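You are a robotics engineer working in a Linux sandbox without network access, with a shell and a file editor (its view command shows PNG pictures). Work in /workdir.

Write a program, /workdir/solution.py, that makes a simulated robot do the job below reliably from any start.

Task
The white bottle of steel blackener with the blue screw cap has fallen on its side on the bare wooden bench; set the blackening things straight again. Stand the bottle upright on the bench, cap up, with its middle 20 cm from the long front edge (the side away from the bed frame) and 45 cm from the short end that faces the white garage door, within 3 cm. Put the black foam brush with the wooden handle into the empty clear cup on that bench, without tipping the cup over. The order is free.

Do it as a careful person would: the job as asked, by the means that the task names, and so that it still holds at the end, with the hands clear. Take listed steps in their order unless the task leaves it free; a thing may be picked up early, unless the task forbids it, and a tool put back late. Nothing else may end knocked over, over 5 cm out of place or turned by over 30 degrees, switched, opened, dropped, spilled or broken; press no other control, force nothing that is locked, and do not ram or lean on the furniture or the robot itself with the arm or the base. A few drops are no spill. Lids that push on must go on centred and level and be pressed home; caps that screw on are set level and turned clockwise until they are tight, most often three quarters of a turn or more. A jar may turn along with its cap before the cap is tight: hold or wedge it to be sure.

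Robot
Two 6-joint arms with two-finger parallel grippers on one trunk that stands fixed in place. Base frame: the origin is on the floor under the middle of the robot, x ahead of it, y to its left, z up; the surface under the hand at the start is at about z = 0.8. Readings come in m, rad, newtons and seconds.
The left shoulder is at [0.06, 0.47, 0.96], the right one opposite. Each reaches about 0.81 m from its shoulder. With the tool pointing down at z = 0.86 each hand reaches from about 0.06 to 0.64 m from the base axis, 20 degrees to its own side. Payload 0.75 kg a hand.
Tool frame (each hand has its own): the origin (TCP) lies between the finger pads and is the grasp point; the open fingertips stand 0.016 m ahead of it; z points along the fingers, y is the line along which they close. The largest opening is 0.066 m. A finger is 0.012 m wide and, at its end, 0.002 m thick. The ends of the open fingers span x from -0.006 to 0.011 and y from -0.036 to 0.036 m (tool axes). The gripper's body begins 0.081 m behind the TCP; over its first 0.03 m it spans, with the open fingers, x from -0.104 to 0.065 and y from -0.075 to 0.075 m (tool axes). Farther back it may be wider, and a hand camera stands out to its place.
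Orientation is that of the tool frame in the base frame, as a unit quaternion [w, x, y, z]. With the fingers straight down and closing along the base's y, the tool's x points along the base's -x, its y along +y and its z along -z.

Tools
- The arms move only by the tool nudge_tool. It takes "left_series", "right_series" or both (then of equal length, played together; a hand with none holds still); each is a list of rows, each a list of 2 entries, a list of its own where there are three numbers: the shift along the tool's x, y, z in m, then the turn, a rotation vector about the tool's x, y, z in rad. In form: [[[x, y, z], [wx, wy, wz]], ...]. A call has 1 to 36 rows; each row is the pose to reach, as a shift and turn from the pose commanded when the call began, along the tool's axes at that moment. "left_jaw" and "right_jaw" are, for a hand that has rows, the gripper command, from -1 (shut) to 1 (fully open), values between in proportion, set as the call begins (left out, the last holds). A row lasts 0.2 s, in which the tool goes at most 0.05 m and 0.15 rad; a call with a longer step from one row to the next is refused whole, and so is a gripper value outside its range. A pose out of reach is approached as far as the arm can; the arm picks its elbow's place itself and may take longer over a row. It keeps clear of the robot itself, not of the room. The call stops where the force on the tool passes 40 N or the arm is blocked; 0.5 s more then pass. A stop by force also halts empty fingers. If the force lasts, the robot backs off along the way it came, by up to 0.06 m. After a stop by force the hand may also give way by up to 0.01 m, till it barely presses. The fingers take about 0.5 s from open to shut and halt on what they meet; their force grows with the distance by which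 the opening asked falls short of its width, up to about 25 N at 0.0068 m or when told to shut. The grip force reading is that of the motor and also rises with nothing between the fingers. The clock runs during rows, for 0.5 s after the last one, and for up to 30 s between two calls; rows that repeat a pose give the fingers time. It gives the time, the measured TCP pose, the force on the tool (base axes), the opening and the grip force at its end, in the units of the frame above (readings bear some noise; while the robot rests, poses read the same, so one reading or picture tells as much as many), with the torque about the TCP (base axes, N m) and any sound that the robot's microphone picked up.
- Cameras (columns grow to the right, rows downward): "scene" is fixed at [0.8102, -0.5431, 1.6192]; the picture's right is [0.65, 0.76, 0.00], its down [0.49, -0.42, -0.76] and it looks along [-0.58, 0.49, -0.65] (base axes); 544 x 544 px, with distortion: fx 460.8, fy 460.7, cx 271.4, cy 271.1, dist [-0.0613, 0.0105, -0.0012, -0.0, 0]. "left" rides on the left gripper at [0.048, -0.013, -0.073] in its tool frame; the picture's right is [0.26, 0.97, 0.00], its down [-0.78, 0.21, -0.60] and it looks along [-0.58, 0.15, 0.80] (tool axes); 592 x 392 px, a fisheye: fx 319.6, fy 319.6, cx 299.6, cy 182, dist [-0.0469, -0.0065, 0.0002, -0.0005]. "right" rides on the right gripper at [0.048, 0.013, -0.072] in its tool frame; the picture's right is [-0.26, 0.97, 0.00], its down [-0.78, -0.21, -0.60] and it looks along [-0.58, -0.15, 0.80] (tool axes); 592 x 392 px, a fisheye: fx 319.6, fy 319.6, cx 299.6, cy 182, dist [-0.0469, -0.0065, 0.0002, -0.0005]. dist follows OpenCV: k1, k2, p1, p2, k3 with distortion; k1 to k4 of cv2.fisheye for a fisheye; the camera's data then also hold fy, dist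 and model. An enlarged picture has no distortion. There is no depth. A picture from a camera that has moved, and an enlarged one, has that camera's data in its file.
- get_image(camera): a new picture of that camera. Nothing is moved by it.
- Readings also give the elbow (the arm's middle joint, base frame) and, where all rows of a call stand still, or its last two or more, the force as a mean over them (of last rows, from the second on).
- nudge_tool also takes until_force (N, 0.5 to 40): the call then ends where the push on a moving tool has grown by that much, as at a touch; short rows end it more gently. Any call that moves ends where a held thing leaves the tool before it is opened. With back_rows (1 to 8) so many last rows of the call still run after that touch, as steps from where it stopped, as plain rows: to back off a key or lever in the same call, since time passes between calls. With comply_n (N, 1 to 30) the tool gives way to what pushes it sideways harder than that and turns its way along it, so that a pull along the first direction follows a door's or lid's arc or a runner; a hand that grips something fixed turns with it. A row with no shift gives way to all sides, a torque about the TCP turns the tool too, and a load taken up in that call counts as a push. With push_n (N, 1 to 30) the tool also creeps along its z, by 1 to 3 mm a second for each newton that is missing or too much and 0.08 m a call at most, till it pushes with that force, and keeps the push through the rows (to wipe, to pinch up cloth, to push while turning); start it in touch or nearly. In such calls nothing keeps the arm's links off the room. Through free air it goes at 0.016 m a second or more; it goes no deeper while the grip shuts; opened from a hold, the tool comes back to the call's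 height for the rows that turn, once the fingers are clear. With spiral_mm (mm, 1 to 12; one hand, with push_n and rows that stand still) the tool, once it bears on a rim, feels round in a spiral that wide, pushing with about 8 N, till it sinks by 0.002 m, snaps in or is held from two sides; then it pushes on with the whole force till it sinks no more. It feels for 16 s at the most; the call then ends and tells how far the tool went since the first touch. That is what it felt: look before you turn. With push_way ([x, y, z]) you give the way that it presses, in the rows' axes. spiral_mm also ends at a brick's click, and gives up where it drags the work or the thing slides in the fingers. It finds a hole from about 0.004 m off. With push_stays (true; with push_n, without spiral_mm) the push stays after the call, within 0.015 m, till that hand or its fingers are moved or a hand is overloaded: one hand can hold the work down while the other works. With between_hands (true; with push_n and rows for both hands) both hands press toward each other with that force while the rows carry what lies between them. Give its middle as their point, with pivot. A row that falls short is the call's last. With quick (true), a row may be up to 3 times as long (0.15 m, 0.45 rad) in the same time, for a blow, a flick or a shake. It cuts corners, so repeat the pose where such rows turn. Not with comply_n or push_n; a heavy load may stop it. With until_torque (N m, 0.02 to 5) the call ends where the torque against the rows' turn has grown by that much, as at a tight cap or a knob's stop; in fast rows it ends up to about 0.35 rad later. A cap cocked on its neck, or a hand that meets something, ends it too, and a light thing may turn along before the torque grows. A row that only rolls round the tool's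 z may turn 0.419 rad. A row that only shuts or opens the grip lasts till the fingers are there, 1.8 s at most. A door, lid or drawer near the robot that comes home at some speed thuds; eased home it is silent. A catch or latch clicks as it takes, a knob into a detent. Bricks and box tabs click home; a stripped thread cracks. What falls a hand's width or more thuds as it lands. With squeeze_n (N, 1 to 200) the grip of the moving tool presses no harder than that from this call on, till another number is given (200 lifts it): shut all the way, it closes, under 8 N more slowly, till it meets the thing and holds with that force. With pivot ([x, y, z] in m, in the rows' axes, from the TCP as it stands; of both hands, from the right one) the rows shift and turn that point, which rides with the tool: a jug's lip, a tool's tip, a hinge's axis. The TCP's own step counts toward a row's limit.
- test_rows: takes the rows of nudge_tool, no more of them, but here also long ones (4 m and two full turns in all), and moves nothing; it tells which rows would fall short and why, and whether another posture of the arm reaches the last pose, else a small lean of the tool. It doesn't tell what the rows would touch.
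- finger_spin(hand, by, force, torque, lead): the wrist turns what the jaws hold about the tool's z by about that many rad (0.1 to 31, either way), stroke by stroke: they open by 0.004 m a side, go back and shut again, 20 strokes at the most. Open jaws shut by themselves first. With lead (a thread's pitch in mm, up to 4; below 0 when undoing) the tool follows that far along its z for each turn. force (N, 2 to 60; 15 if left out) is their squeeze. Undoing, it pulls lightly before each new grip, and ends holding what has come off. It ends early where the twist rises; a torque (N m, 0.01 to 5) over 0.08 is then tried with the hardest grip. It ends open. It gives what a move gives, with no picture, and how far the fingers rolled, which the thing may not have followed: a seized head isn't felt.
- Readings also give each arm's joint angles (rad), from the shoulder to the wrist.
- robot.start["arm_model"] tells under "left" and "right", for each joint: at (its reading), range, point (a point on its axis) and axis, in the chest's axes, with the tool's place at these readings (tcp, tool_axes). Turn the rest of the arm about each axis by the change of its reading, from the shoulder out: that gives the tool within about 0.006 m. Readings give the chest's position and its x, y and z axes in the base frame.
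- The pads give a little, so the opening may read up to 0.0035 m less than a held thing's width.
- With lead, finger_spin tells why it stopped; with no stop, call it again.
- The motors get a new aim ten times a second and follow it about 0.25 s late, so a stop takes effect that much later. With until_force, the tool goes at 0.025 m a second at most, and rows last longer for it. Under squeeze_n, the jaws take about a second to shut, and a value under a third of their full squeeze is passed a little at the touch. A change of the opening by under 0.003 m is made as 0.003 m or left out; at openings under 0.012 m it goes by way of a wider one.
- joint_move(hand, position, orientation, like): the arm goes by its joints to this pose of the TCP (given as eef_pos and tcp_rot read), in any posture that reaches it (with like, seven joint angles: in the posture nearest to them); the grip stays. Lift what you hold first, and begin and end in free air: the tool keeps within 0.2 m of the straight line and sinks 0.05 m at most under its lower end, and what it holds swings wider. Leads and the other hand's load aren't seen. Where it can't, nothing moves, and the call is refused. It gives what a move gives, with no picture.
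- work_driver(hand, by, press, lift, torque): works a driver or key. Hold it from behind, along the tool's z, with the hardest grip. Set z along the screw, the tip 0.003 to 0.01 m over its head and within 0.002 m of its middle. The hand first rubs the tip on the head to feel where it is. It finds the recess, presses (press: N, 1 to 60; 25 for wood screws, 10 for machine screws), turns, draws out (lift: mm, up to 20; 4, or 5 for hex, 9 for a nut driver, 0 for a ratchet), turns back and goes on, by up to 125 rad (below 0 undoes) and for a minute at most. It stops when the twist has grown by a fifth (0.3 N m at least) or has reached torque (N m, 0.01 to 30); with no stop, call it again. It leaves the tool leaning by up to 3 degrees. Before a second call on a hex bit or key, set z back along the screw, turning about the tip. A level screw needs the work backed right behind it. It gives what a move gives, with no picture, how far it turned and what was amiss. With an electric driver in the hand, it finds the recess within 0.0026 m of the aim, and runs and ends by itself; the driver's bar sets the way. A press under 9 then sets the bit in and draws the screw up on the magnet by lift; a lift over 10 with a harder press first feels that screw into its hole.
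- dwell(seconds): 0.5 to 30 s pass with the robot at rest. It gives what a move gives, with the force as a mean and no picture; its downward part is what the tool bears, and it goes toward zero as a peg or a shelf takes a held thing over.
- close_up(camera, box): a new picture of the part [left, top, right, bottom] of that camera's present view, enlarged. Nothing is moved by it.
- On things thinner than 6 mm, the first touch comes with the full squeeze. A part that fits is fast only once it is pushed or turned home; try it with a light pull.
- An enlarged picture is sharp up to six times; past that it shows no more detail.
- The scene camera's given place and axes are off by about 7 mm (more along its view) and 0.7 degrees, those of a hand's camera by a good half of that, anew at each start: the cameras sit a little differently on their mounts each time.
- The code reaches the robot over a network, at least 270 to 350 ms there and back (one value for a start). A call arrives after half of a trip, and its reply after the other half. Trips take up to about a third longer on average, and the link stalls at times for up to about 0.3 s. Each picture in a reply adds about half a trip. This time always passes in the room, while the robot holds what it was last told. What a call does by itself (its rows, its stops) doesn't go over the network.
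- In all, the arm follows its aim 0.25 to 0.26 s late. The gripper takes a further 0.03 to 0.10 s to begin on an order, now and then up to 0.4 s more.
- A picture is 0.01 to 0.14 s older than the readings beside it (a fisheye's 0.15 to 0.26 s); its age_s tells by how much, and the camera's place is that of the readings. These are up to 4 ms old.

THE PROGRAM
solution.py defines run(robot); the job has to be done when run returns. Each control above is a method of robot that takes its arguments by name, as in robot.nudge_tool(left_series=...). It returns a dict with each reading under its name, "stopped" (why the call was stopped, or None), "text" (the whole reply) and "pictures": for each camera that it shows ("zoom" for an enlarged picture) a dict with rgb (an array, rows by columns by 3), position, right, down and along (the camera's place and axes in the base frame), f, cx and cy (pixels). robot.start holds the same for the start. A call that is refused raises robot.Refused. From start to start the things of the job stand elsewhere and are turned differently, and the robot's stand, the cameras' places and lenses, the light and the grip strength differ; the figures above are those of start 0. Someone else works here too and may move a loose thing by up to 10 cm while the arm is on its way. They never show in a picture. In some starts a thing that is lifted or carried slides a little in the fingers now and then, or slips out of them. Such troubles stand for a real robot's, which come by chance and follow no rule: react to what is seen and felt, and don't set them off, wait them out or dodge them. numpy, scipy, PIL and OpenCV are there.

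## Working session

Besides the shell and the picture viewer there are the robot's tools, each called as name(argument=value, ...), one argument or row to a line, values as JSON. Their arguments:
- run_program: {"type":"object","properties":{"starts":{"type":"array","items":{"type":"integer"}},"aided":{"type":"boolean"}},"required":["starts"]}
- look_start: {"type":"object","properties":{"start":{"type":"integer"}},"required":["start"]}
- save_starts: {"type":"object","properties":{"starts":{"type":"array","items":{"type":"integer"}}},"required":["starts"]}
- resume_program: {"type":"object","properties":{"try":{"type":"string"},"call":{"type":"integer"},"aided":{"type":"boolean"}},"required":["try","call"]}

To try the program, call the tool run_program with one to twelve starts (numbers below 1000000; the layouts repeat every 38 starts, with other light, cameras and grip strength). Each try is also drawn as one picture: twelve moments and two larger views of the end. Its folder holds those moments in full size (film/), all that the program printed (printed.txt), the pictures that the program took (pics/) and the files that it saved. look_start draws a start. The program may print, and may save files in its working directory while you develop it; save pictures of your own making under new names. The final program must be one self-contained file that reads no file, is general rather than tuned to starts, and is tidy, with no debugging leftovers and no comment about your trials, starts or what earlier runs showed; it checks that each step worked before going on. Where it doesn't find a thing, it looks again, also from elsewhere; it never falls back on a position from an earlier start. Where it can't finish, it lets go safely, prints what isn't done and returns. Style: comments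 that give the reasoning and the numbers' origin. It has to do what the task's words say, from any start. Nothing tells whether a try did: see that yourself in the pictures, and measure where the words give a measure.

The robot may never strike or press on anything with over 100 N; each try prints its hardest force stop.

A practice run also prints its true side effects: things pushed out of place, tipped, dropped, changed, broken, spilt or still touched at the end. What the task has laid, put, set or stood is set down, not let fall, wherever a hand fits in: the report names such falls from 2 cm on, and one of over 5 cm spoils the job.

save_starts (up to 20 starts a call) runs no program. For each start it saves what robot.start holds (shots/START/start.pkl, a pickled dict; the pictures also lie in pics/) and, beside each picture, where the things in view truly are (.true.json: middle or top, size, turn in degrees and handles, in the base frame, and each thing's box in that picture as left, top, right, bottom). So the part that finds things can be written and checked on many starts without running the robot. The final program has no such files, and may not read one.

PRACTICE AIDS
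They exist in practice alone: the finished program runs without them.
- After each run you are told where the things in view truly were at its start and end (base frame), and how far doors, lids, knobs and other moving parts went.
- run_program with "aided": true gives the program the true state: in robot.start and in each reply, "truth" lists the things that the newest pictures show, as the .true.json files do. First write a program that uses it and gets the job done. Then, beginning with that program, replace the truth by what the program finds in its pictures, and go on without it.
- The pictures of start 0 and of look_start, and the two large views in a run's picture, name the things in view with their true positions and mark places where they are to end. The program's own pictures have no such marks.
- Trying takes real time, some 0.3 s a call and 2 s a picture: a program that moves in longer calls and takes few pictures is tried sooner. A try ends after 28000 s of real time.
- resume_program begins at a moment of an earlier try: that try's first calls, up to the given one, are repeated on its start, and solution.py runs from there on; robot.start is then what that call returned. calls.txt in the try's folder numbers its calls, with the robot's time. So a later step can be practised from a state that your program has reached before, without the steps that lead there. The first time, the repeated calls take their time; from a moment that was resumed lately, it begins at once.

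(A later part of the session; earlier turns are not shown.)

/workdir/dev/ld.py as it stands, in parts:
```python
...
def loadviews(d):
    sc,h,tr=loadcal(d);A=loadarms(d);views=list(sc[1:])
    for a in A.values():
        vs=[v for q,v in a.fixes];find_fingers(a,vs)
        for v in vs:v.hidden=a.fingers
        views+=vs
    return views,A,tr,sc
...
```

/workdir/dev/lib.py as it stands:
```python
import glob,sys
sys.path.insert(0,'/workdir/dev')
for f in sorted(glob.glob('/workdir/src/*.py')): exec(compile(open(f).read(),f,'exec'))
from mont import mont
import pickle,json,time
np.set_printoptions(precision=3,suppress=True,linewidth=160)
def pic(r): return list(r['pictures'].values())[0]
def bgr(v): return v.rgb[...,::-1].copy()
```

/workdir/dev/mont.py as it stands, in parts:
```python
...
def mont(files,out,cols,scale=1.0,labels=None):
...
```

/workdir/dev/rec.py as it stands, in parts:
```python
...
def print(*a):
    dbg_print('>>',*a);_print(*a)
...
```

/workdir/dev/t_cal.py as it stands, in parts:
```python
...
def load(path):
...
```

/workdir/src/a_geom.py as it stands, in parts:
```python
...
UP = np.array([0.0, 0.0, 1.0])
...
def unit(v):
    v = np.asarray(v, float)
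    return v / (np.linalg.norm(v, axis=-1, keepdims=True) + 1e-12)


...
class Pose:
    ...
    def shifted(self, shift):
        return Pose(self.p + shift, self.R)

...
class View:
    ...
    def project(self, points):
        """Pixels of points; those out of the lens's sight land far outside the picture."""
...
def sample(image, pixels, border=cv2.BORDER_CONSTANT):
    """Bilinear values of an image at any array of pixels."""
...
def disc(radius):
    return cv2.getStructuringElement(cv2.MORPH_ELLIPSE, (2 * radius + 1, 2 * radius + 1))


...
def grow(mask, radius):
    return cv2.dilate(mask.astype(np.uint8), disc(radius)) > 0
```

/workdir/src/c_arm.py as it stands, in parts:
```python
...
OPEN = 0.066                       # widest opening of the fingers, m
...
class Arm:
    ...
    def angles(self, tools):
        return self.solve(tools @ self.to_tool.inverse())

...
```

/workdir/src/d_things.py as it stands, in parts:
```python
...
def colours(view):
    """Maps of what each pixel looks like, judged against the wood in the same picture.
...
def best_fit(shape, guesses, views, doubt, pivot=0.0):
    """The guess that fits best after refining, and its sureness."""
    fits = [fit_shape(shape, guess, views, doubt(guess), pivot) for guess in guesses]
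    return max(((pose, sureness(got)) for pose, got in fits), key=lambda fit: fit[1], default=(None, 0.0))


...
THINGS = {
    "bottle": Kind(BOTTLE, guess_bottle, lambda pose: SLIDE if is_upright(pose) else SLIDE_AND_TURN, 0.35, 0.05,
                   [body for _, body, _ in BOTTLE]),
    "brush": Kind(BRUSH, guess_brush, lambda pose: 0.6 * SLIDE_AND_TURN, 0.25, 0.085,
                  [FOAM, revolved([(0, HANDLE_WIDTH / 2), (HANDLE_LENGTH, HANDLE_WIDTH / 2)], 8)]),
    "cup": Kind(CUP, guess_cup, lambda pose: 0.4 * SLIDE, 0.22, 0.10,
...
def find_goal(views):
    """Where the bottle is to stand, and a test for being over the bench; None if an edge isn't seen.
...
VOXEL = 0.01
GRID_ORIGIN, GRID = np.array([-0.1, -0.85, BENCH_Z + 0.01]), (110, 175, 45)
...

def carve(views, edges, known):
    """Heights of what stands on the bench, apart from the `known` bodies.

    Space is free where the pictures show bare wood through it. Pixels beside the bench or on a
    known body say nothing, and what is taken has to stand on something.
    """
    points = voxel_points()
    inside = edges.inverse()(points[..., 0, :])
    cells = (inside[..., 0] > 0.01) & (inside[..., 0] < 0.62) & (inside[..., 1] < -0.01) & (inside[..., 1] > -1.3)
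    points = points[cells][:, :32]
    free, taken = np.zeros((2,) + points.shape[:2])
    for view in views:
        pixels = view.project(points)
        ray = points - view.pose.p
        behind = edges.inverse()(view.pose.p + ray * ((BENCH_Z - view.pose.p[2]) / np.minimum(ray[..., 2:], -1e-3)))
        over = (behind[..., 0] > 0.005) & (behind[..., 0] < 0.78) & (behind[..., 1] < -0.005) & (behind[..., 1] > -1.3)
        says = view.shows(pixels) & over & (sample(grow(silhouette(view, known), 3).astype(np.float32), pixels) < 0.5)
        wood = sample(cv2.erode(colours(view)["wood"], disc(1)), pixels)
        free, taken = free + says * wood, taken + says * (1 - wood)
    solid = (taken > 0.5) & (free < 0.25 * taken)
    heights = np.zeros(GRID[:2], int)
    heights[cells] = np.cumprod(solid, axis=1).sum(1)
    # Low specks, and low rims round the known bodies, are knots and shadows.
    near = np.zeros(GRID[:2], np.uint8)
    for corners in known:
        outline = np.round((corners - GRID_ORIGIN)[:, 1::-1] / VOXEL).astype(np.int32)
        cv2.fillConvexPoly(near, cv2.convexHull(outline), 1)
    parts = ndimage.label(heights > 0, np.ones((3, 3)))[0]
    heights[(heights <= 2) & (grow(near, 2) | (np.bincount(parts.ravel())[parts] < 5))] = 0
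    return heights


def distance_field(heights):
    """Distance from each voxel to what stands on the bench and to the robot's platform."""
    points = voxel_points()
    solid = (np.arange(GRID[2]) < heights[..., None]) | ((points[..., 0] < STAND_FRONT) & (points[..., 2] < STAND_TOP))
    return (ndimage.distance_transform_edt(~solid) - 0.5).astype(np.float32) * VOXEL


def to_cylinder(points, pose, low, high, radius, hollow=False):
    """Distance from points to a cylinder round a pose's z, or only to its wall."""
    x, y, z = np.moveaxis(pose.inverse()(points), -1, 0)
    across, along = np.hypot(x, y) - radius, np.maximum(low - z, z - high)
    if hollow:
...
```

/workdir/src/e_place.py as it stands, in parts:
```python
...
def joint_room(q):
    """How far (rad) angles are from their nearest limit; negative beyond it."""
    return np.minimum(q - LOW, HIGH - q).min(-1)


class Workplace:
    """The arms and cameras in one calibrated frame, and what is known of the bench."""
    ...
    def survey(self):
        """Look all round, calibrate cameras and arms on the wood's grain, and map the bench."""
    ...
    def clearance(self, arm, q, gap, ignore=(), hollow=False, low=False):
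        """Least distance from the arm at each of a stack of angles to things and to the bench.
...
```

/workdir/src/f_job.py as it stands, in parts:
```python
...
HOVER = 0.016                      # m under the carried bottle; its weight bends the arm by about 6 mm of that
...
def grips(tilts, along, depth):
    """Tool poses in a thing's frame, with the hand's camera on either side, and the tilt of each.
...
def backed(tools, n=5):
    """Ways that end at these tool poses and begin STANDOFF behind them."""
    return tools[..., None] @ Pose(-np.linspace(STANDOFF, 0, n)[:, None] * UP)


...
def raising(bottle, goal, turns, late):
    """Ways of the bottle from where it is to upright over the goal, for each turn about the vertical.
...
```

run_program(
  starts=[0,1,2],
  aided=true,
)

```text
start 0: the program ran to its end; ended at 218 s after 115 calls; force stops 0; side effects: none; picture: runs/012_start0/film.png
truly, at the start (base frame, m): blackener bottle middle [0.473, 0.167, 0.835], turned 1.0 degrees; bare bench top top [0.655, 0.085, 0.8], turned -90.0 degrees; foam brush middle [0.331, -0.151, 0.808], turned 70.0 degrees; mixing cup middle [0.465, -0.217, 0.862], turned 89.0 degrees; bottle cap middle [0.473, 0.246, 0.835], turned 1.0 degrees; hammer-in insert middle [0.58, -0.45, 0.819], turned -83.0 degrees; hammer-in insert middle [0.57, -0.37, 0.819], turned -102.0 degrees
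truly, at the end (base frame, m): blackener bottle middle [0.453, 0.298, 0.884], turned -92.0 degrees; bare bench top top [0.655, 0.085, 0.8], turned -90.0 degrees; foam brush middle [0.471, -0.19, 0.888], turned -112.0 degrees; mixing cup middle [0.465, -0.217, 0.862], turned 89.0 degrees; bottle cap middle [0.453, 0.298, 0.963], turned -92.0 degrees; hammer-in insert middle [0.58, -0.45, 0.819], turned -83.0 degrees
bottle done True [-0.001 -0.002  0.163]
the brush has been moved

start 1: the program ran to its end; ended at 220 s after 122 calls; force stops 0; side effects: none; picture: runs/012_start1/film.png
truly, at the start (base frame, m): blackener bottle middle [0.473, 0.217, 0.835], turned 1.0 degrees; foam brush middle [0.353, 0.008, 0.808], turned -75.0 degrees; mixing cup middle [0.466, -0.094, 0.862], turned 90.0 degrees; levelling foot middle [0.64, 0.13, 1.017], turned -90.0 degrees; steel centre leg middle [0.465, 0.055, 0.9], turned -90.0 degrees; hammer-in insert middle [0.64, 0.13, 0.991], turned -90.0 degrees; bottle cap middle [0.473, 0.296, 0.835], turned 1.0 degrees; hammer-in insert middle [0.58, -0.4, 0.819], turned -83.0 degrees
truly, at the end (base frame, m): blackener bottle middle [0.457, 0.348, 0.884], turned -91.0 degrees; foam brush middle [0.466, -0.066, 0.887], turned -86.0 degrees; mixing cup middle [0.466, -0.094, 0.862], turned 90.0 degrees; bottle cap middle [0.457, 0.348, 0.963], turned -91.0 degrees
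bottle done True [-0.    -0.004  0.163]
the brush has been moved

start 2: the program crashed; ended at 24 s after 18 calls; force stops 0; side effects: none; picture: runs/012_start2/film.png
truly, at the start (base frame, m): blackener bottle middle [0.523, 0.167, 0.835], turned 1.0 degrees; foam brush middle [0.356, -0.124, 0.808], turned -102.0 degrees; mixing cup middle [0.506, -0.162, 0.862], turned -167.0 degrees; bottle cap middle [0.523, 0.246, 0.835], turned 1.0 degrees
truly, at the end (base frame, m): blackener bottle middle [0.523, 0.167, 0.835], turned 1.0 degrees; bare bench top top [0.705, 0.085, 0.8], turned -90.0 degrees; foam brush middle [0.356, -0.124, 0.808], turned -102.0 degrees; mixing cup middle [0.506, -0.162, 0.862], turned -167.0 degrees; bottle cap middle [0.523, 0.246, 0.835], turned 1.0 degrees; levelling foot middle [0.69, 0.08, 1.017], turned -90.0 degrees; hammer-in insert middle [0.69, 0.08, 0.991], turned -90.0 degrees; hammer-in insert middle [0.63, -0.29, 0.819], turned -70.0 degrees; hammer-in insert middle [0.62, -0.37, 0.819], turned -102.0 degrees; steel sample plate middle [0.64, 0.26, 0.805], turned -90.0 degrees; steel centre leg middle [0.515, 0.005, 0.9], turned -90.0 degrees; hammer-in insert middle [0.63, -0.45, 0.819], turned -83.0 degrees; blackened steel plate middle [0.64, 0.45, 0.805], turned -90.0 degrees; hammer-in insert middle [0.705, -0.33, 0.819], turned -115.0 degrees
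Traceback (most recent call last):
  File "solution.py", line 1653, in run
    try:_run(_R)
        ~~~~^^^^
  File "solution.py", line 1609, in run
    if handle(place, "bottle"):
       ~~~~~~^^^^^^^^^^^^^^^^^
  File "solution.py", line 1588, in handle
    plan = approach(place, name, planner)
  File "solution.py", line 1422, in approach
    plan = planner(place, plan)
  File "solution.py", line 1338, in plan_bottle
    raise Setback("no grasp of the bottle's cap is in reach")
<run_path>.Setback: no grasp of the bottle's cap is in reach
```

```bash
cd /workdir; cat runs/012_start0/dbg.txt | cut -c1-170; echo; cat runs/012_start2/dbg.txt; grep -n "TRUE foam\|>>" runs/012_start1/dbg.txt
```

```text
[1]       TRUE blackener bottle [0.473, 0.167, 0.835] 1.0 90
[1]       TRUE foam brush [0.331, -0.151, 0.808] 70.0 0
[1]       TRUE mixing cup [0.465, -0.217, 0.862] 89.0 0
[18]    bottle sure 0.69 (array([0.468, 0.25 , 0.835]), array([ 0.02, -1.  ,  0.  ]))
[18]    brush sure 0.52 (array([ 0.302, -0.232,  0.808]), array([0.34, 0.94, 0.  ]))
[18]    cup sure 0.44 (array([ 0.47 , -0.211,  0.8  ]), array([0., 0., 1.]))
[18] goal [0.448 0.304 0.8  ]
[18]    plan bottle 2.49 left 45.0 True -15.0 2.5
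[22]    fix left (array([-0.4, -1.1, -1.2,  0.9,  5.5, -4.1]), np.int64(93), 0.4)
[22]    bottle sure 0.73 (array([0.468, 0.25 , 0.835]), array([ 0.02, -1.  ,  0.  ]))
[22]    plan bottle 1.97 left 45.0 True -15.0 2.5
[25]    fix left (array([-3. ,  0.5, -2.5,  2.5,  3. , -0.9]), np.int64(90), 0.4)
[25]    bottle sure 0.57 (array([0.467, 0.251, 0.835]), array([ 0.02, -1.  ,  0.  ]))
[25]    plan bottle 1.99 left 45.0 True -15.0 2.5
[29]    fix left (array([-2. ,  0.4, -1.5, -0.2,  0.6,  1.7]), np.int64(74), 0.5)
[29]    bottle sure 0.55 (array([0.468, 0.251, 0.835]), array([ 0.02, -1.  ,  0.  ]))
[32]    fix left (array([-1.9,  1.3, -2.2, -3.1,  1.7,  4.8]), np.int64(64), 0.5)
[32]    bottle sure 0.54 (array([0.468, 0.251, 0.835]), array([ 0.02, -1.  ,  0.  ]))
[35]    fix left (array([-2.2,  0. , -4.2, -2.9, 17.4,  5.5]), np.int64(38), 0.8)
[35]    bottle sure 0.50 (array([0.468, 0.252, 0.835]), array([ 0.02, -1.  ,  0.  ]))
[39]    fix left (array([-1.6, -3.2, -2.9, 10.1, 21.3, -2.9]), np.int64(39), 1.0)
[39]    bottle sure 0.46 (array([0.467, 0.252, 0.835]), array([ 0.02, -1.  ,  0.  ]))
[39]    at grasp [ 1.4 -0.2 -0.5 -0.2 -5.5 -2.8]
[40]    gap 0.0314
[41]       TRUE blackener bottle [0.454, 0.315, 0.896] -91.0 13
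[43]    fix right (array([-3.7, -1. ,  0.1, 12.8,  2.2,  9.5]), np.int64(178), 0.6)
[44]    in hand sure 0.48 [  0.  -5.   4. 234. -72.  89.] [0.446 0.298 0.978] [ 0.041  0.235 -0.971]
[45]       TRUE blackener bottle [0.452, 0.301, 0.887] -92.0 1
[46]       TRUE blackener bottle [0.452, 0.301, 0.894] -92.0 1
[48]    fix right (array([-1.1, -1.1,  0. ,  9.3,  1.9,  5.3]), np.int64(178), 0.6)
[49]    in hand sure 0.58 [ -0.  -2.  -2.   7.   3. -61.] [0.448 0.303 0.976] [-0.008  0.009 -1.   ]
[50]       TRUE blackener bottle [0.453, 0.3, 0.886] -92.0 1
[50]    down [ -0.3   0.4   6.6 -11.7 -13.9   7. ]
[51]       TRUE blackener bottle [0.453, 0.298, 0.884] -92.0 0
[54]    fix left (array([ 1.2, -0.2,  0.4, -2.4,  1.2, -0.1]), np.int64(159), 0.3)
[55]    fix right (array([ 0. , -0.3, -0.3,  4.3,  1.7,  2.1]), np.int64(194), 0.5)
[56]    bottle sure 0.79 (array([0.448, 0.302, 0.963]), array([ 0.,  0., -1.]))
[56] >> bottle done True [-0.001 -0.002  0.163]
[56]    plan brush 1.19 right 15.0 True (1, 17) 0.24
[60]    fix right (array([ 0.6, -0.2,  0.1, -1.4, -1.3,  4.8]), np.int64(134), 0.3)
[60]    brush sure 0.78 (array([ 0.302, -0.231,  0.808]), array([0.34, 0.94, 0.  ]))
[60]    plan brush 0.58 right 15.0 True (1, 17) 0.23
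[63]    fix right (array([-0.5,  0. , -0.6,  1.2,  3.6,  5.6]), np.int64(169), 0.3)
[63]    brush sure 0.82 (array([ 0.302, -0.231,  0.808]), array([0.34, 0.94, 0.  ]))
[63]    plan brush 0.58 right 15.0 True (1, 17) 0.23
[65]       TRUE foam brush [0.349, -0.204, 0.808] 69.0 0
[66]       TRUE foam brush [0.363, -0.244, 0.808] 70.0 0
[67]    fix right (array([ 0.3, -1.4, -2.6,  6.7, -1.8,  8.2]), np.int64(65), 1.0)
[67]    brush sure 0.09 (array([0.475, 0.125, 0.808]), array([-0.23, -0.97,  0.  ]))
[67]    end mark [[0.08 0.  ]]
[67] >> the brush has been moved
[70]    plan brush 1.18 right 15.0 True (1, 17) 0.23
[74]    fix right (array([ 1.1,  0.2, -0.3, -2.6,  0.8,  0.6]), np.int64(116), 0.4)
[74]    brush sure 0.61 (array([ 0.341, -0.326,  0.808]), array([0.32, 0.95, 0.  ]))
[74]    plan brush 1.09 right 15.0 True (1, 25) 0.21
[77]    fix right (array([ 0.2, -0.7, -0.1,  0.6,  3.7,  1.9]), np.int64(51), 0.8)
[77]    brush sure 0.69 (array([ 0.335, -0.323,  0.808]), array([0.34, 0.94, 0.  ]))
[77]    plan brush 0.54 right 15.0 True (1, 25) 0.16
[81]    fix right (array([-0.2, -0.3, -0.4,  1.5,  0.1,  1.3]), np.int64(85), 0.5)
[81]    brush sure 0.57 (array([ 0.336, -0.324,  0.808]), array([0.33, 0.94, 0.  ]))
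[84]    fix right (array([ 0.1, -0.5, -0.1,  1. ,  4.4,  2.2]), np.int64(68), 0.7)
[84]    brush sure 0.58 (array([ 0.335, -0.323,  0.808]), array([0.34, 0.94, 0.  ]))
[87]    fix right (array([-0.2, -0.7, -2.8,  5.4, -7.5,  6.6]), np.int64(52), 0.7)
[87]    brush sure 0.58 (array([ 0.335, -0.323,  0.808]), array([0.34, 0.94, 0.  ]))
[90]    fix right (array([ 0.9, -1.9, -1.5, 12.2,  1.3,  9.6]), np.int64(44), 0.9)
[90]    brush sure 0.57 (array([ 0.335, -0.324,  0.808]), array([0.34, 0.94, 0.  ]))
[90]    at grasp [-0.3 -1.2  1.6 -1.7 -1.2 -0.4]
[91]    gap 0.0087
[92]       TRUE foam brush [0.361, -0.243, 0.862] 70.0 2
[93]       TRUE foam brush [0.475, -0.193, 1.029] -112.0 83
[95]    fix left (array([ -1.9,   3.9,   6.6, -16.3,  -9.5,  -5.5]), np.int64(218), 0.4)
[96]    in hand sure 0.73 [ -2.  -2.  -4.  82. -22.  46.] [ 0.481 -0.178  1.116] [-0.04  -0.12  -0.992]
[96]    cup sure 0.43 (array([ 0.462, -0.212,  0.8  ]), array([0., 0., 1.]))
[96]    over cup [  6.    3.6  -5.   79.1 -24.   45.3]
[97]       TRUE foam brush [0.468, -0.201, 1.017] -111.0 79
[98]       TRUE foam brush [0.467, -0.201, 0.892] -112.0 79
[98]    in cup [ 0.1  0.   1.  -1.  -1.1 -4.8]
[100]       TRUE foam brush [0.471, -0.19, 0.888] -112.0 72
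[106]    fix left (array([ 1. , -1.1,  2.8, -8.4, -2.2, -7.7]), np.int64(146), 0.5)
[108]    fix right (array([ 1.8, -3. ,  1. , -4.3,  1.6,  3.4]), np.int64(123), 0.5)
[109]    cup sure 0.47 (array([ 0.464, -0.213,  0.8  ]), array([0., 0., 1.]))
[113]    fix left (array([0.1, 1.4, 0.2, 4.4, 4.7, 1.7]), np.int64(274), 0.3)
[114]    fix right (array([ 2.1, -1.9,  0.9, -4.6, -1.6,  0.1]), np.int64(234), 0.4)
[115]    cup sure 0.29 (array([ 0.464, -0.213,  0.8  ]), array([0., 0., 1.]))

[1]       TRUE blackener bottle [0.523, 0.167, 0.835] 1.0 90
[1]       TRUE foam brush [0.356, -0.124, 0.808] -102.0 0
[1]       TRUE mixing cup [0.506, -0.162, 0.862] -167.0 0
[18]    bottle sure 0.84 (array([0.523, 0.239, 0.835]), array([ 0.01, -1.  ,  0.  ]))
[18]    brush sure 0.87 (array([ 0.375, -0.046,  0.808]), array([-0.23, -0.97,  0.  ]))
[18]    cup sure 0.39 (array([ 0.501, -0.169,  0.8  ]), array([0., 0., 1.]))
[18] goal [0.504 0.297 0.8  ]
2:[1]       TRUE foam brush [0.353, 0.008, 0.808] -75.0 0
38:[59] >> bottle done True [-0.    -0.004  0.163]
46:[68]       TRUE foam brush [0.34, -0.048, 0.808] -73.0 0
47:[69]       TRUE foam brush [0.339, -0.055, 0.808] -73.0 0
50:[71] >> the brush has been moved
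67:[95]       TRUE foam brush [0.336, -0.057, 0.808] -72.0 0
69:[96]       TRUE foam brush [0.336, -0.059, 0.86] -72.0 1
70:[97]       TRUE foam brush [0.46, -0.078, 1.042] -73.0 78
71:[98]       TRUE foam brush [0.457, -0.076, 1.036] -77.0 78
76:[102]       TRUE foam brush [0.456, -0.077, 1.026] -68.0 79
77:[103]       TRUE foam brush [0.458, -0.077, 1.025] -68.0 78
78:[104]       TRUE foam brush [0.457, -0.076, 1.023] -69.0 79
79:[105]       TRUE foam brush [0.461, -0.076, 0.897] -71.0 78
81:[107]       TRUE foam brush [0.466, -0.066, 0.887] -86.0 72
```

View /workdir/runs/012_start0/film.png

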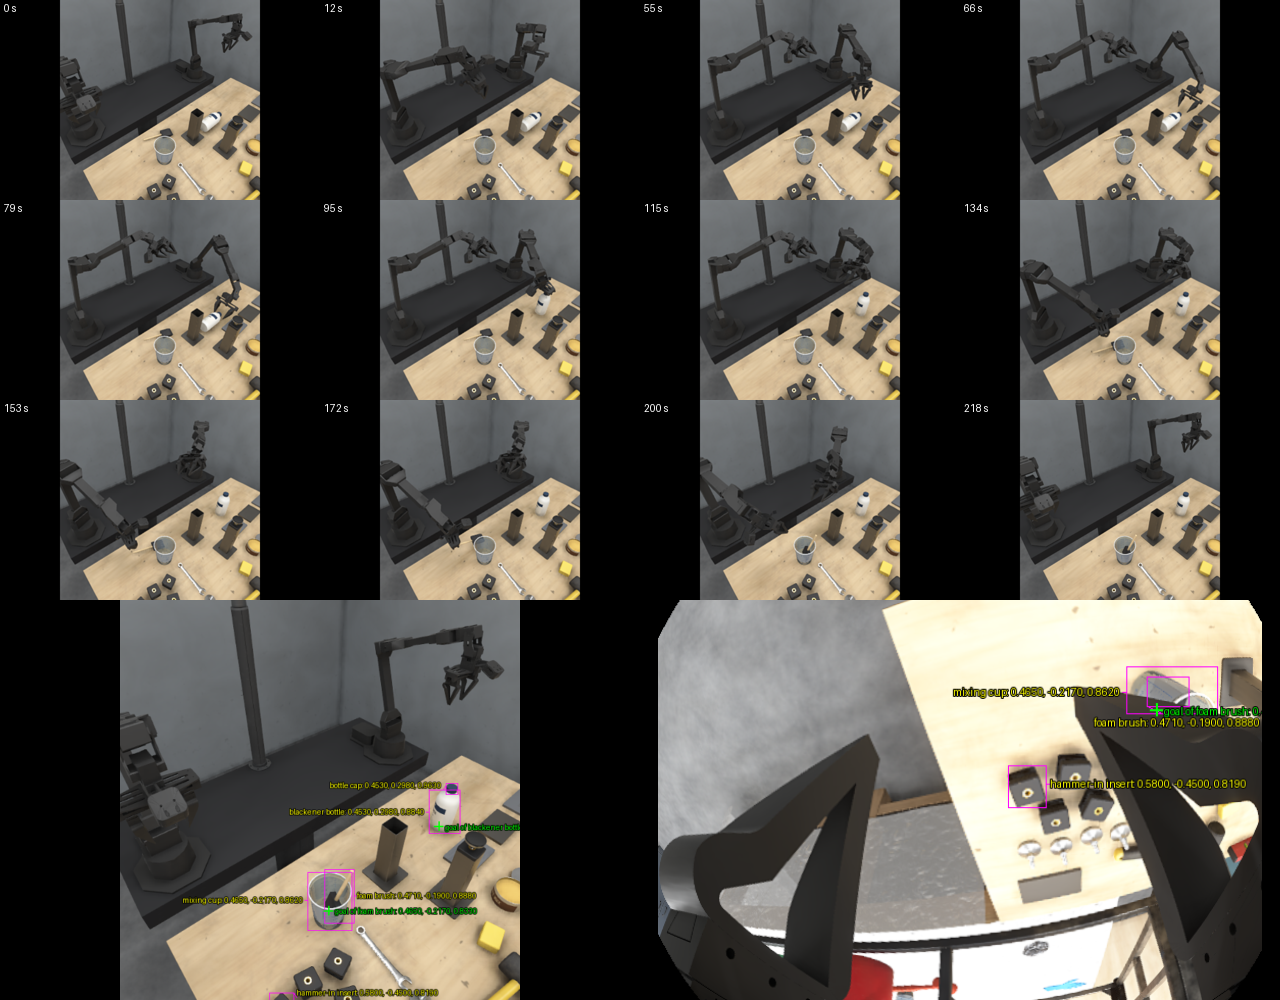

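```bash
cd /workdir; cat > dev/rp.py <<'E'
exec(open('/workdir/dev/ld.py').read())
class Replay:
    class Refused(Exception):pass
    def __init__(s,d):
        s.L=pickle.load(open(d+'/log.pkl','rb'));s.start=s.L[0][2];s.i=0
    def __getattr__(s,name):
        def f(**k):
            s.i+=1;n,kk,r=s.L[s.i];assert n==name,(s.i,n,name);return r
        return f
def surveyed(d):
    import os
    r=Replay(d);P=Workplace(r);P.survey();return P,r
def show_field(P,fn='/workdir/dev/o.png',extra=()):
    H=(P.field<0).sum(2);im=cv2.applyColorMap(np.uint8(np.clip(H*9,0,255)),cv2.COLORMAP_JET);im[H==0]=(255,255,255)
    im=cv2.resize(im,None,fx=8,fy=8,interpolation=cv2.INTER_NEAREST)
    px=lambda p:tuple(np.round(((p-GRID_ORIGIN)[1::-1]/VOXEL+0.5)*8).astype(int))
    for n,pose in P.things.items():
        if pose:
            for b in THINGS[n].bodies:cv2.polylines(im,[cv2.convexHull(np.array([px(p) for p in pose(b)]))],True,(0,0,0),1)
    cv2.circle(im,px(P.goal),28,(0,160,0),1)
    cv2.imwrite(fn,im[200:800,150:1350][::-1,::-1])
E
cat > dev/t.py <<'E'
exec(open('/workdir/dev/rp.py').read())
P,r=surveyed('runs/012_start2');show_field(P)
b=P.things['bottle']
opt,tilt=grips([15,30,45,55],-0.001,0.001)
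arm=P.arms[0];print(arm.offsets,arm.to_tool.p)
inw=arm.angles(backed(b@opt))
print('room',joint_room(inw).min(1));print('clear',P.clearance(arm,inw,OPEN,ignore=['bottle']).min(1))
turns=np.radians(np.arange(-180,181,15))
for late in(1,2.5):
  poses=raising(b,P.goal,turns,late);tools=poses@opt[:,None,None];o=arm.angles(tools);w=arm.angles(backed(tools[:,:,-1].shifted(-HOVER*UP)))
  print((joint_room(o).min(-1)*100).round().astype(int)[:,6:19]);print((joint_room(w).min(-1)*100).round().astype(int)[:,6:19])
E
python dev/t.py
```

```text
   bottle sure 0.84 (array([0.523, 0.239, 0.835]), array([ 0.01, -1.  ,  0.  ]))
   brush sure 0.87 (array([ 0.375, -0.046,  0.808]), array([-0.23, -0.97,  0.  ]))
   cup sure 0.39 (array([ 0.501, -0.169,  0.8  ]), array([0., 0., 1.]))
[ 0.008  0.005 -0.002 -0.042 -0.005 -0.001] [-0.     0.    -0.003]
room [0.407 0.417 0.382 0.335 0.405 0.42  0.389 0.344]
clear [-0.014 -0.013 -0.011 -0.006 -0.014 -0.013 -0.011 -0.006]
[[-18  21  41  41  41  21  -5 -35 -53 -70 -84 -85 -72]
 [ 19  42  42  42  42  31   5 -35 -45 -59 -67 -67 -60]
 [ 23  38  38  38  38  38  18  -6 -35 -43 -49 -49 -44]
 [ 33  33  33  33  33  33  28   9 -10 -35 -36 -36 -35]
 [-19  20  40  40  40  21  -5 -35 -53 -70 -83 -84 -72]
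 [ 20  42  42  42  42  31   5 -35 -45 -58 -66 -67 -59]
 [ 23  39  39  39  39  39  18  -7 -35 -43 -48 -48 -43]
 [ 34  34  34  34  34  34  28   9 -12 -35 -35 -35 -35]]
[[-23  18  45  55  32   6 -35 -40 -57 -72 -84 -85 -73]
 [ 20  48  74  64  41  14 -35 -36 -49 -61 -68 -69 -62]
 [ 20  45  69  69  48  23 -35 -35 -39 -47 -51 -52 -47]
 [ 36  53  72  70  51  29   1 -35 -35 -37 -40 -40 -37]
 [-24  17  45  54  32   6 -35 -40 -57 -72 -83 -84 -73]
 [ 20  48  74  63  41  14 -35 -36 -49 -60 -68 -68 -61]
 [ 19  44  69  68  48  23 -35 -35 -39 -46 -51 -51 -47]
 [ 35  52  71  70  51  29   0 -35 -35 -36 -39 -40 -37]]
[[-18  21  38  37  30  18  -5 -35 -53 -70 -84 -85 -77]
 [ 19  42  42  42  41  29   5 -35 -45 -59 -67 -67 -61]
 [ 23  38  38  38  38  38  18  -6 -35 -43 -49 -49 -44]
 [ 33  33  33  33  33  33  28   9 -10 -35 -36 -36 -35]
 [-19  20  38  36  30  18  -5 -35 -53 -70 -83 -84 -77]
 [ 20  42  42  42  41  29   5 -35 -45 -58 -66 -67 -60]
 [ 23  39  39  39  39  39  18  -7 -35 -43 -48 -48 -43]
 [ 34  34  34  34  34  34  28   9 -12 -35 -35 -35 -35]]
[[-23  18  45  55  32   6 -35 -40 -57 -72 -84 -85 -73]
 [ 20  48  74  64  41  14 -35 -36 -49 -61 -68 -69 -62]
 [ 20  45  69  69  48  23 -35 -35 -39 -47 -51 -52 -47]
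 [ 36  53  72  70  51  29   1 -35 -35 -37 -40 -40 -37]
 [-24  17  45  54  32   6 -35 -40 -57 -72 -83 -84 -73]
 [ 20  48  74  63  41  14 -35 -36 -49 -60 -68 -68 -61]
 [ 19  44  69  68  48  23 -35 -35 -39 -46 -51 -51 -47]
 [ 35  52  71  70  51  29   0 -35 -35 -36 -39 -40 -37]]
```

View /workdir/dev/o.png

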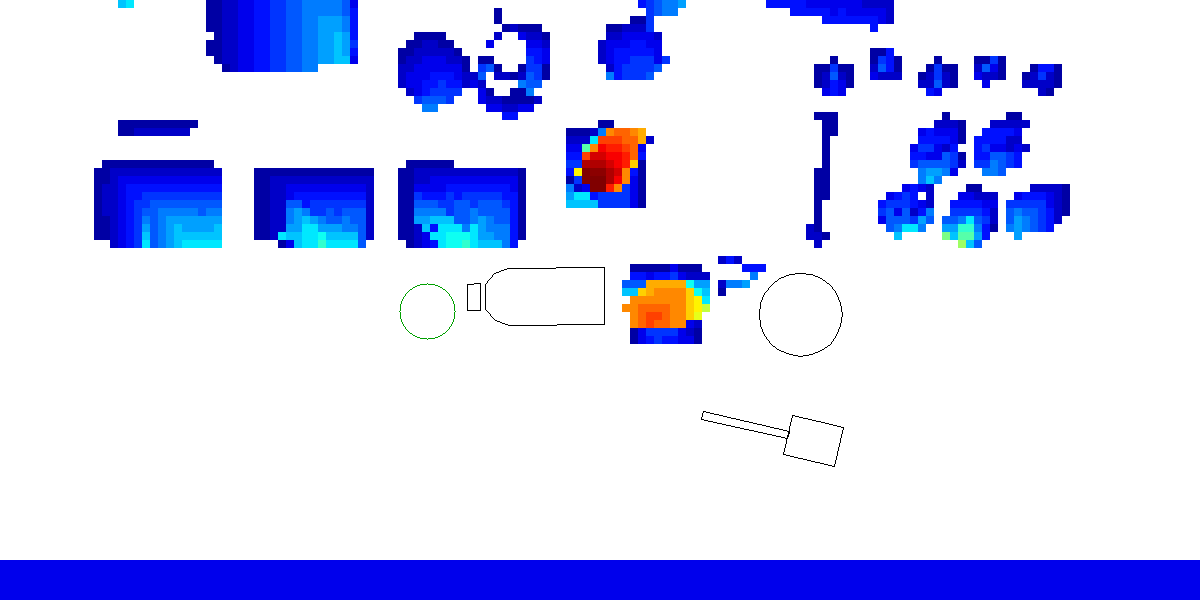

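```bash
cd /workdir; python - <<'E'
p='src/d_things.py';s=open(p).read()
s=s.replace('''    free, taken = np.zeros((2,) + points.shape[:2])
    for view in views:''','''    free, taken, covered = 0, 0, []
    for view in views:''')
s=s.replace('''        free, taken = free + says * wood, taken + says * (1 - wood)
''','''        free, taken = free + says * wood, taken + says * (1 - wood)
        covered.append(says & (sample(cv2.dilate(colours(view)["wood"], disc(1)), pixels) < 0.3))
''')
s=s.replace('''    heights[(heights <= 2) & (grow(near, 2) | (np.bincount(parts.ravel())[parts] < 5))] = 0
    return heights
''','''    heights[(heights <= 2) & (grow(near, 2) | (np.bincount(parts.ravel())[parts] < 5))] = 0
    # Carving leaves a roof of unseen air over a flat plate. Height is proven only by a covered
    # pixel whose ray meets nothing lower, so keep no more than is proven within 4 cm.
    solid, proofs = np.arange(points.shape[1]) < heights[cells][:, None], np.zeros(GRID)
    voxels = np.round((points[solid] - GRID_ORIGIN) / VOXEL).astype(int)
    for view, cover in zip(views, covered):
        ray = points[solid] - view.pose.p
        drops = np.minimum(np.arange(2, points.shape[1], 0.5), voxels[:, 2:])
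        lower = np.round(voxels[:, None] + (ray / -ray[:, 2:])[:, None] * drops[..., None]).astype(int)
        i, j, k = np.moveaxis(np.clip(lower, 0, np.array(GRID) - 1), -1, 0)
        proofs[tuple(voxels[cover[solid] & (k >= heights[i, j]).all(1)].T)] += 1
    proven = (proofs > 0) & (ndimage.uniform_filter(proofs, 3) * 27 > 5.5)     # fewer are knots
    tops = (proven * np.arange(1, GRID[2] + 1)).max(2).astype(np.uint8)
    return np.minimum(heights, np.maximum(cv2.dilate(tops, disc(4)) + 1, 3))
''')
open(p,'w').write(s)
E
cat > dev/t.py <<'E'
exec(open('/workdir/dev/rp.py').read())
import io,contextlib
fs=[]
for k,d in enumerate(sys.argv[1:]):
    with contextlib.redirect_stdout(io.StringIO()):
        t=time.time();P,r=surveyed(d)
    print(d,time.time()-t);show_field(P,'/tmp/f%d.png'%k);fs.append('/tmp/f%d.png'%k)
mont(fs,'dev/o.png',2,0.6,sys.argv[1:])
E
python dev/t.py runs/012_start[012] runs/011_start0
```

```text
runs/012_start0 22.20177698135376
runs/012_start1 21.5640766620636
runs/012_start2 23.43742322921753
runs/011_start0 20.28281807899475
```

View /workdir/dev/o.png

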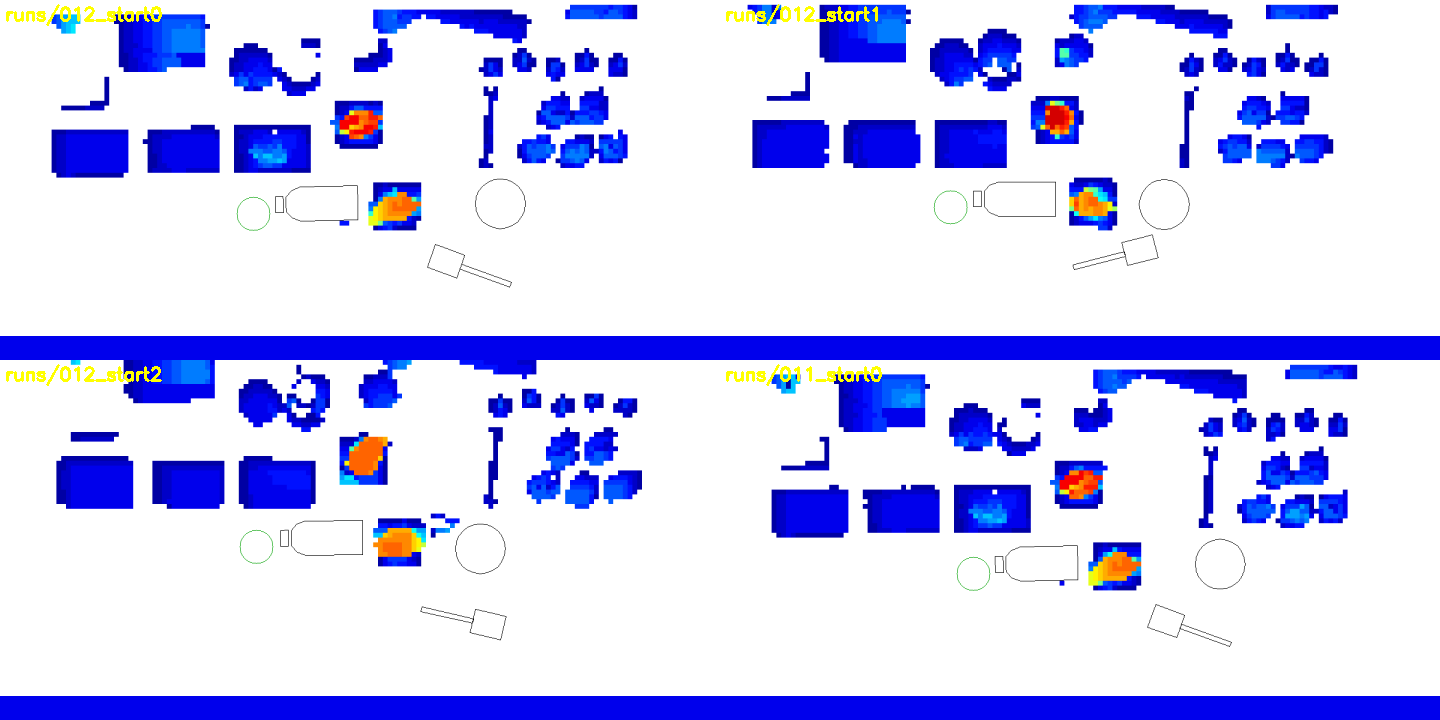

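```bash
cd /workdir; python - <<'E'
p='src/d_things.py';s=open(p).read()
s=s.replace('''    # pixel whose ray meets nothing lower, so keep no more than is proven within 4 cm.
''','''    # pixel whose ray meets nothing lower, so keep a third more than is proven within 4 cm.
    heights = np.maximum(heights, ndimage.binary_closing(heights > 0, np.ones((3, 3))))      # glints leave holes
''')
s=s.replace('''np.maximum(cv2.dilate(tops, disc(4)) + 1, 3))''','''np.maximum(cv2.dilate(tops, disc(4)) * 4 // 3, 2))''')
open(p,'w').write(s)
E
python dev/t.py runs/012_start[012] runs/011_start0
```

```text
runs/012_start0 21.102550745010376
runs/012_start1 20.673274040222168
runs/012_start2 23.48391103744507
runs/011_start0 19.494365215301514
```

View /workdir/dev/o.png

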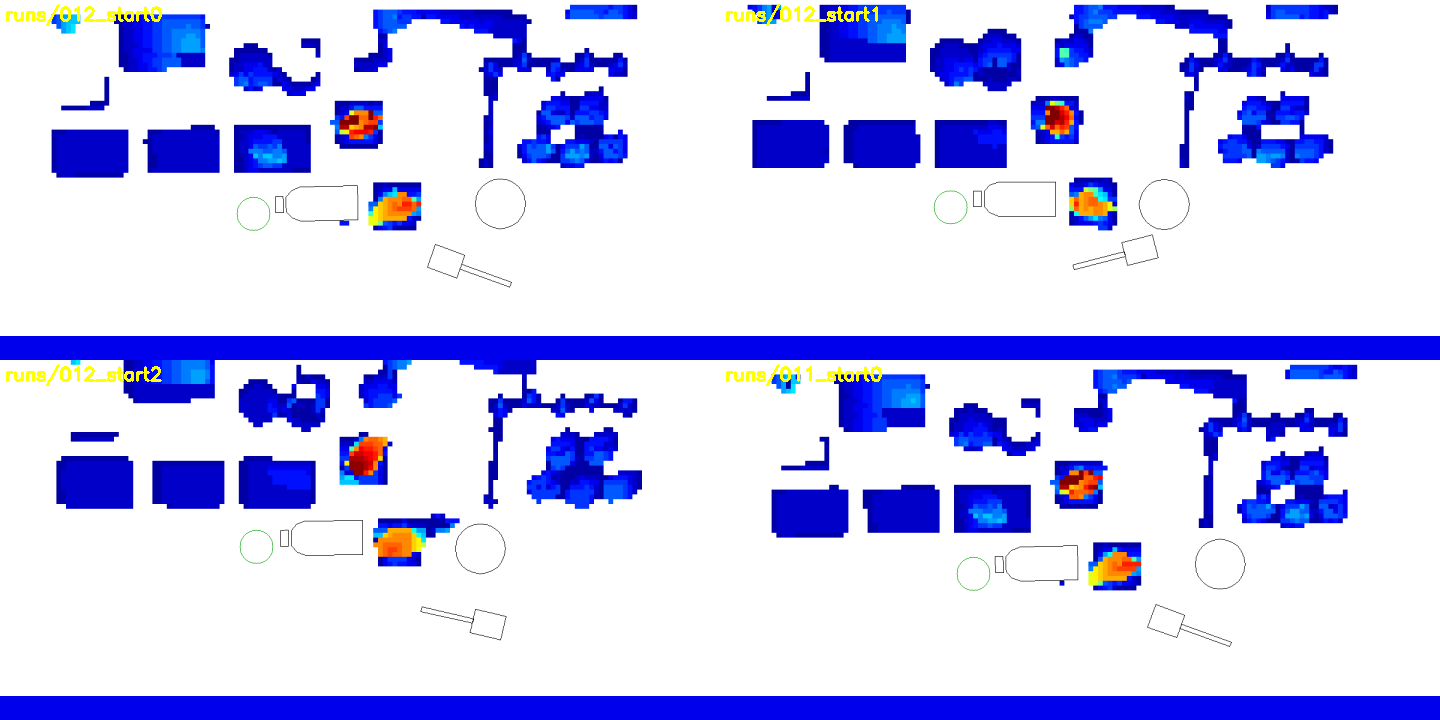

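```bash
cd /workdir; cat > dev/t2.py <<'E'
exec(open('/workdir/dev/rp.py').read())
import inspect
src=open('/workdir/src/d_things.py').read()
a=src.index('def carve(');b=src.index('def distance_field')
code=src[a:b].replace("        proofs[tuple(","        DB.append((view,points[solid][cover[solid] & (k >= heights[i, j]).all(1)]))\n        proofs[tuple(")
DB=[];exec(code)
P,r=surveyed('runs/012_start0')
ims=[]
for n,(v,p) in enumerate(DB):
    m=(p[:,2]>0.84)&(p[:,0]>0.52)&(p[:,0]<0.66)&(p[:,1]>0.18)&(p[:,1]<0.35)
    print(n,m.sum(),p[m][:3])
    if m.sum():
        im=bgr(v)
        for u in v.project(p[m]):cv2.circle(im,tuple(np.round(u).astype(int)),1,(0,0,255),-1)
        cv2.imwrite('/tmp/g%d.png'%n,im);ims.append('/tmp/g%d.png'%n)
mont(ims[:4],'dev/o.png',2,1,ims[:4])
E
python dev/t2.py
```

```text
   bottle sure 0.69 (array([0.468, 0.25 , 0.835]), array([ 0.02, -1.  ,  0.  ]))
   brush sure 0.52 (array([ 0.302, -0.232,  0.808]), array([0.34, 0.94, 0.  ]))
   cup sure 0.44 (array([ 0.47 , -0.211,  0.8  ]), array([0., 0., 1.]))
0 10 [[0.57 0.28 0.88]
 [0.57 0.29 0.87]
 [0.57 0.3  0.86]]
1 0 []
2 0 []
3 10 [[0.56 0.29 0.87]
 [0.57 0.28 0.88]
 [0.57 0.29 0.87]]
4 0 []
5 0 []
6 0 []
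7 0 []
8 0 []
9 0 []
10 0 []
11 0 []
12 0 []
13 0 []
```

View /workdir/dev/o.png

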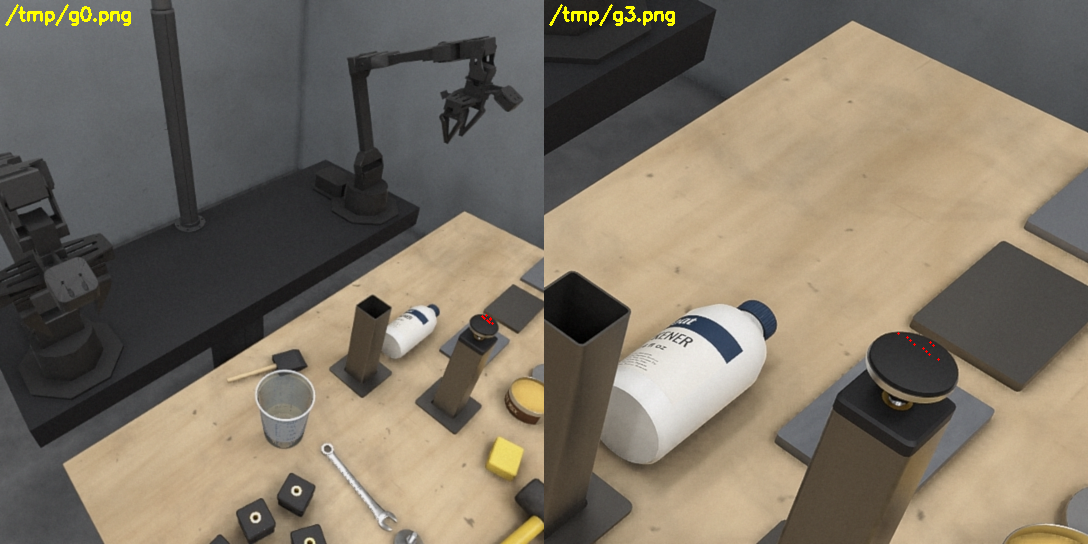

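```bash
cd /workdir; python - <<'E'
p='src/d_things.py';s=open(p).read()
a=s.index('    # Carving leaves a roof');b=s.index('def distance_field')
s=s[:a]+'''    # Carving leaves a roof of unseen air over a flat plate. Height is proven only by a covered
    # pixel whose ray meets nothing else, so keep a third more than is proven within 4 cm.
    solid, proofs = np.arange(points.shape[1]) < heights[cells][:, None], np.zeros(GRID)
    voxels = np.round((points[solid] - GRID_ORIGIN) / VOXEL).astype(int)
    for view, cover in zip(views, covered):
        ray = unit(points[solid] - view.pose.p)
        steps = np.minimum(np.r_[-40:-10, 3:45], voxels[:, 2:] / -ray[:, 2:])      # skips the body's own thickness
        passed = np.round(voxels[:, None] + ray[:, None] * steps[..., None]).astype(int)
        i, j, k = np.moveaxis(np.clip(passed, 0, np.array(GRID) - 1), -1, 0)
        proofs[tuple(voxels[cover[solid] & (k >= heights[i, j]).all(1)].T)] += 1
    proven = (proofs > 0) & (ndimage.uniform_filter(proofs, 3) * 27 > 5.5)         # fewer are knots
    tops = (proven * np.arange(1, GRID[2] + 1)).max(2).astype(np.uint8)
    return np.minimum(heights, np.maximum(cv2.dilate(tops, disc(4)) * 4 // 3, 2))


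'''+s[b:]
open(p,'w').write(s)
E
cat > dev/t_hull2.py <<'E'
exec(open('/workdir/dev/rp.py').read())
import io,contextlib
fs=[]
for k,d in enumerate(DIRS):
    views,A,tr,sc=loadviews(d);views=[sc[0]]+views
    class P:pass
    P.goal,P.edges=find_goal(views);P.things={}
    for n,kind in THINGS.items():P.things[n]=best_fit(kind.shape,kind.guesses(views[1:]),views[1:],kind.doubt,kind.middle)[0]
    H=carve(views,P.edges,[pose(b) for n,pose in P.things.items() for b in THINGS[n].bodies]);P.field=distance_field(H)
    def top(dx,dy,r):
        i,j=np.round((P.goal[:2]+(0.016+dx,-0.13+dy)-GRID_ORIGIN[:2])/VOXEL).astype(int);return H[i-r:i+r+1,j-r:j+r+1].max()
    print(d,'post1',top(-.008,-.162,3),'post2',top(.167,-.087,3),'plate',top(.117,.09,4))
    show_field(P,'/tmp/f%d.png'%k);fs.append('/tmp/f%d.png'%k)
mont(fs[:12],'dev/o.png',3,0.42,DIRS)
E
python dev/t_hull2.py
```

```text
runs/010_start0 post1 23 post2 30 plate 9
runs/010_start1 post1 23 post2 32 plate 2
runs/010_start2 post1 23 post2 27 plate 2
runs/010_start3 post1 22 post2 28 plate 2
runs/010_start4 post1 24 post2 28 plate 2
runs/010_start5 post1 24 post2 30 plate 2
runs/010_start6 post1 22 post2 29 plate 2
runs/010_start7 post1 22 post2 28 plate 2
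runs/010_start8 post1 23 post2 32 plate 6
runs/010_start9 post1 22 post2 28 plate 6
runs/010_start10 post1 22 post2 29 plate 2
runs/010_start11 post1 22 post2 29 plate 2
runs/008_start23 post1 21 post2 27 plate 2
```

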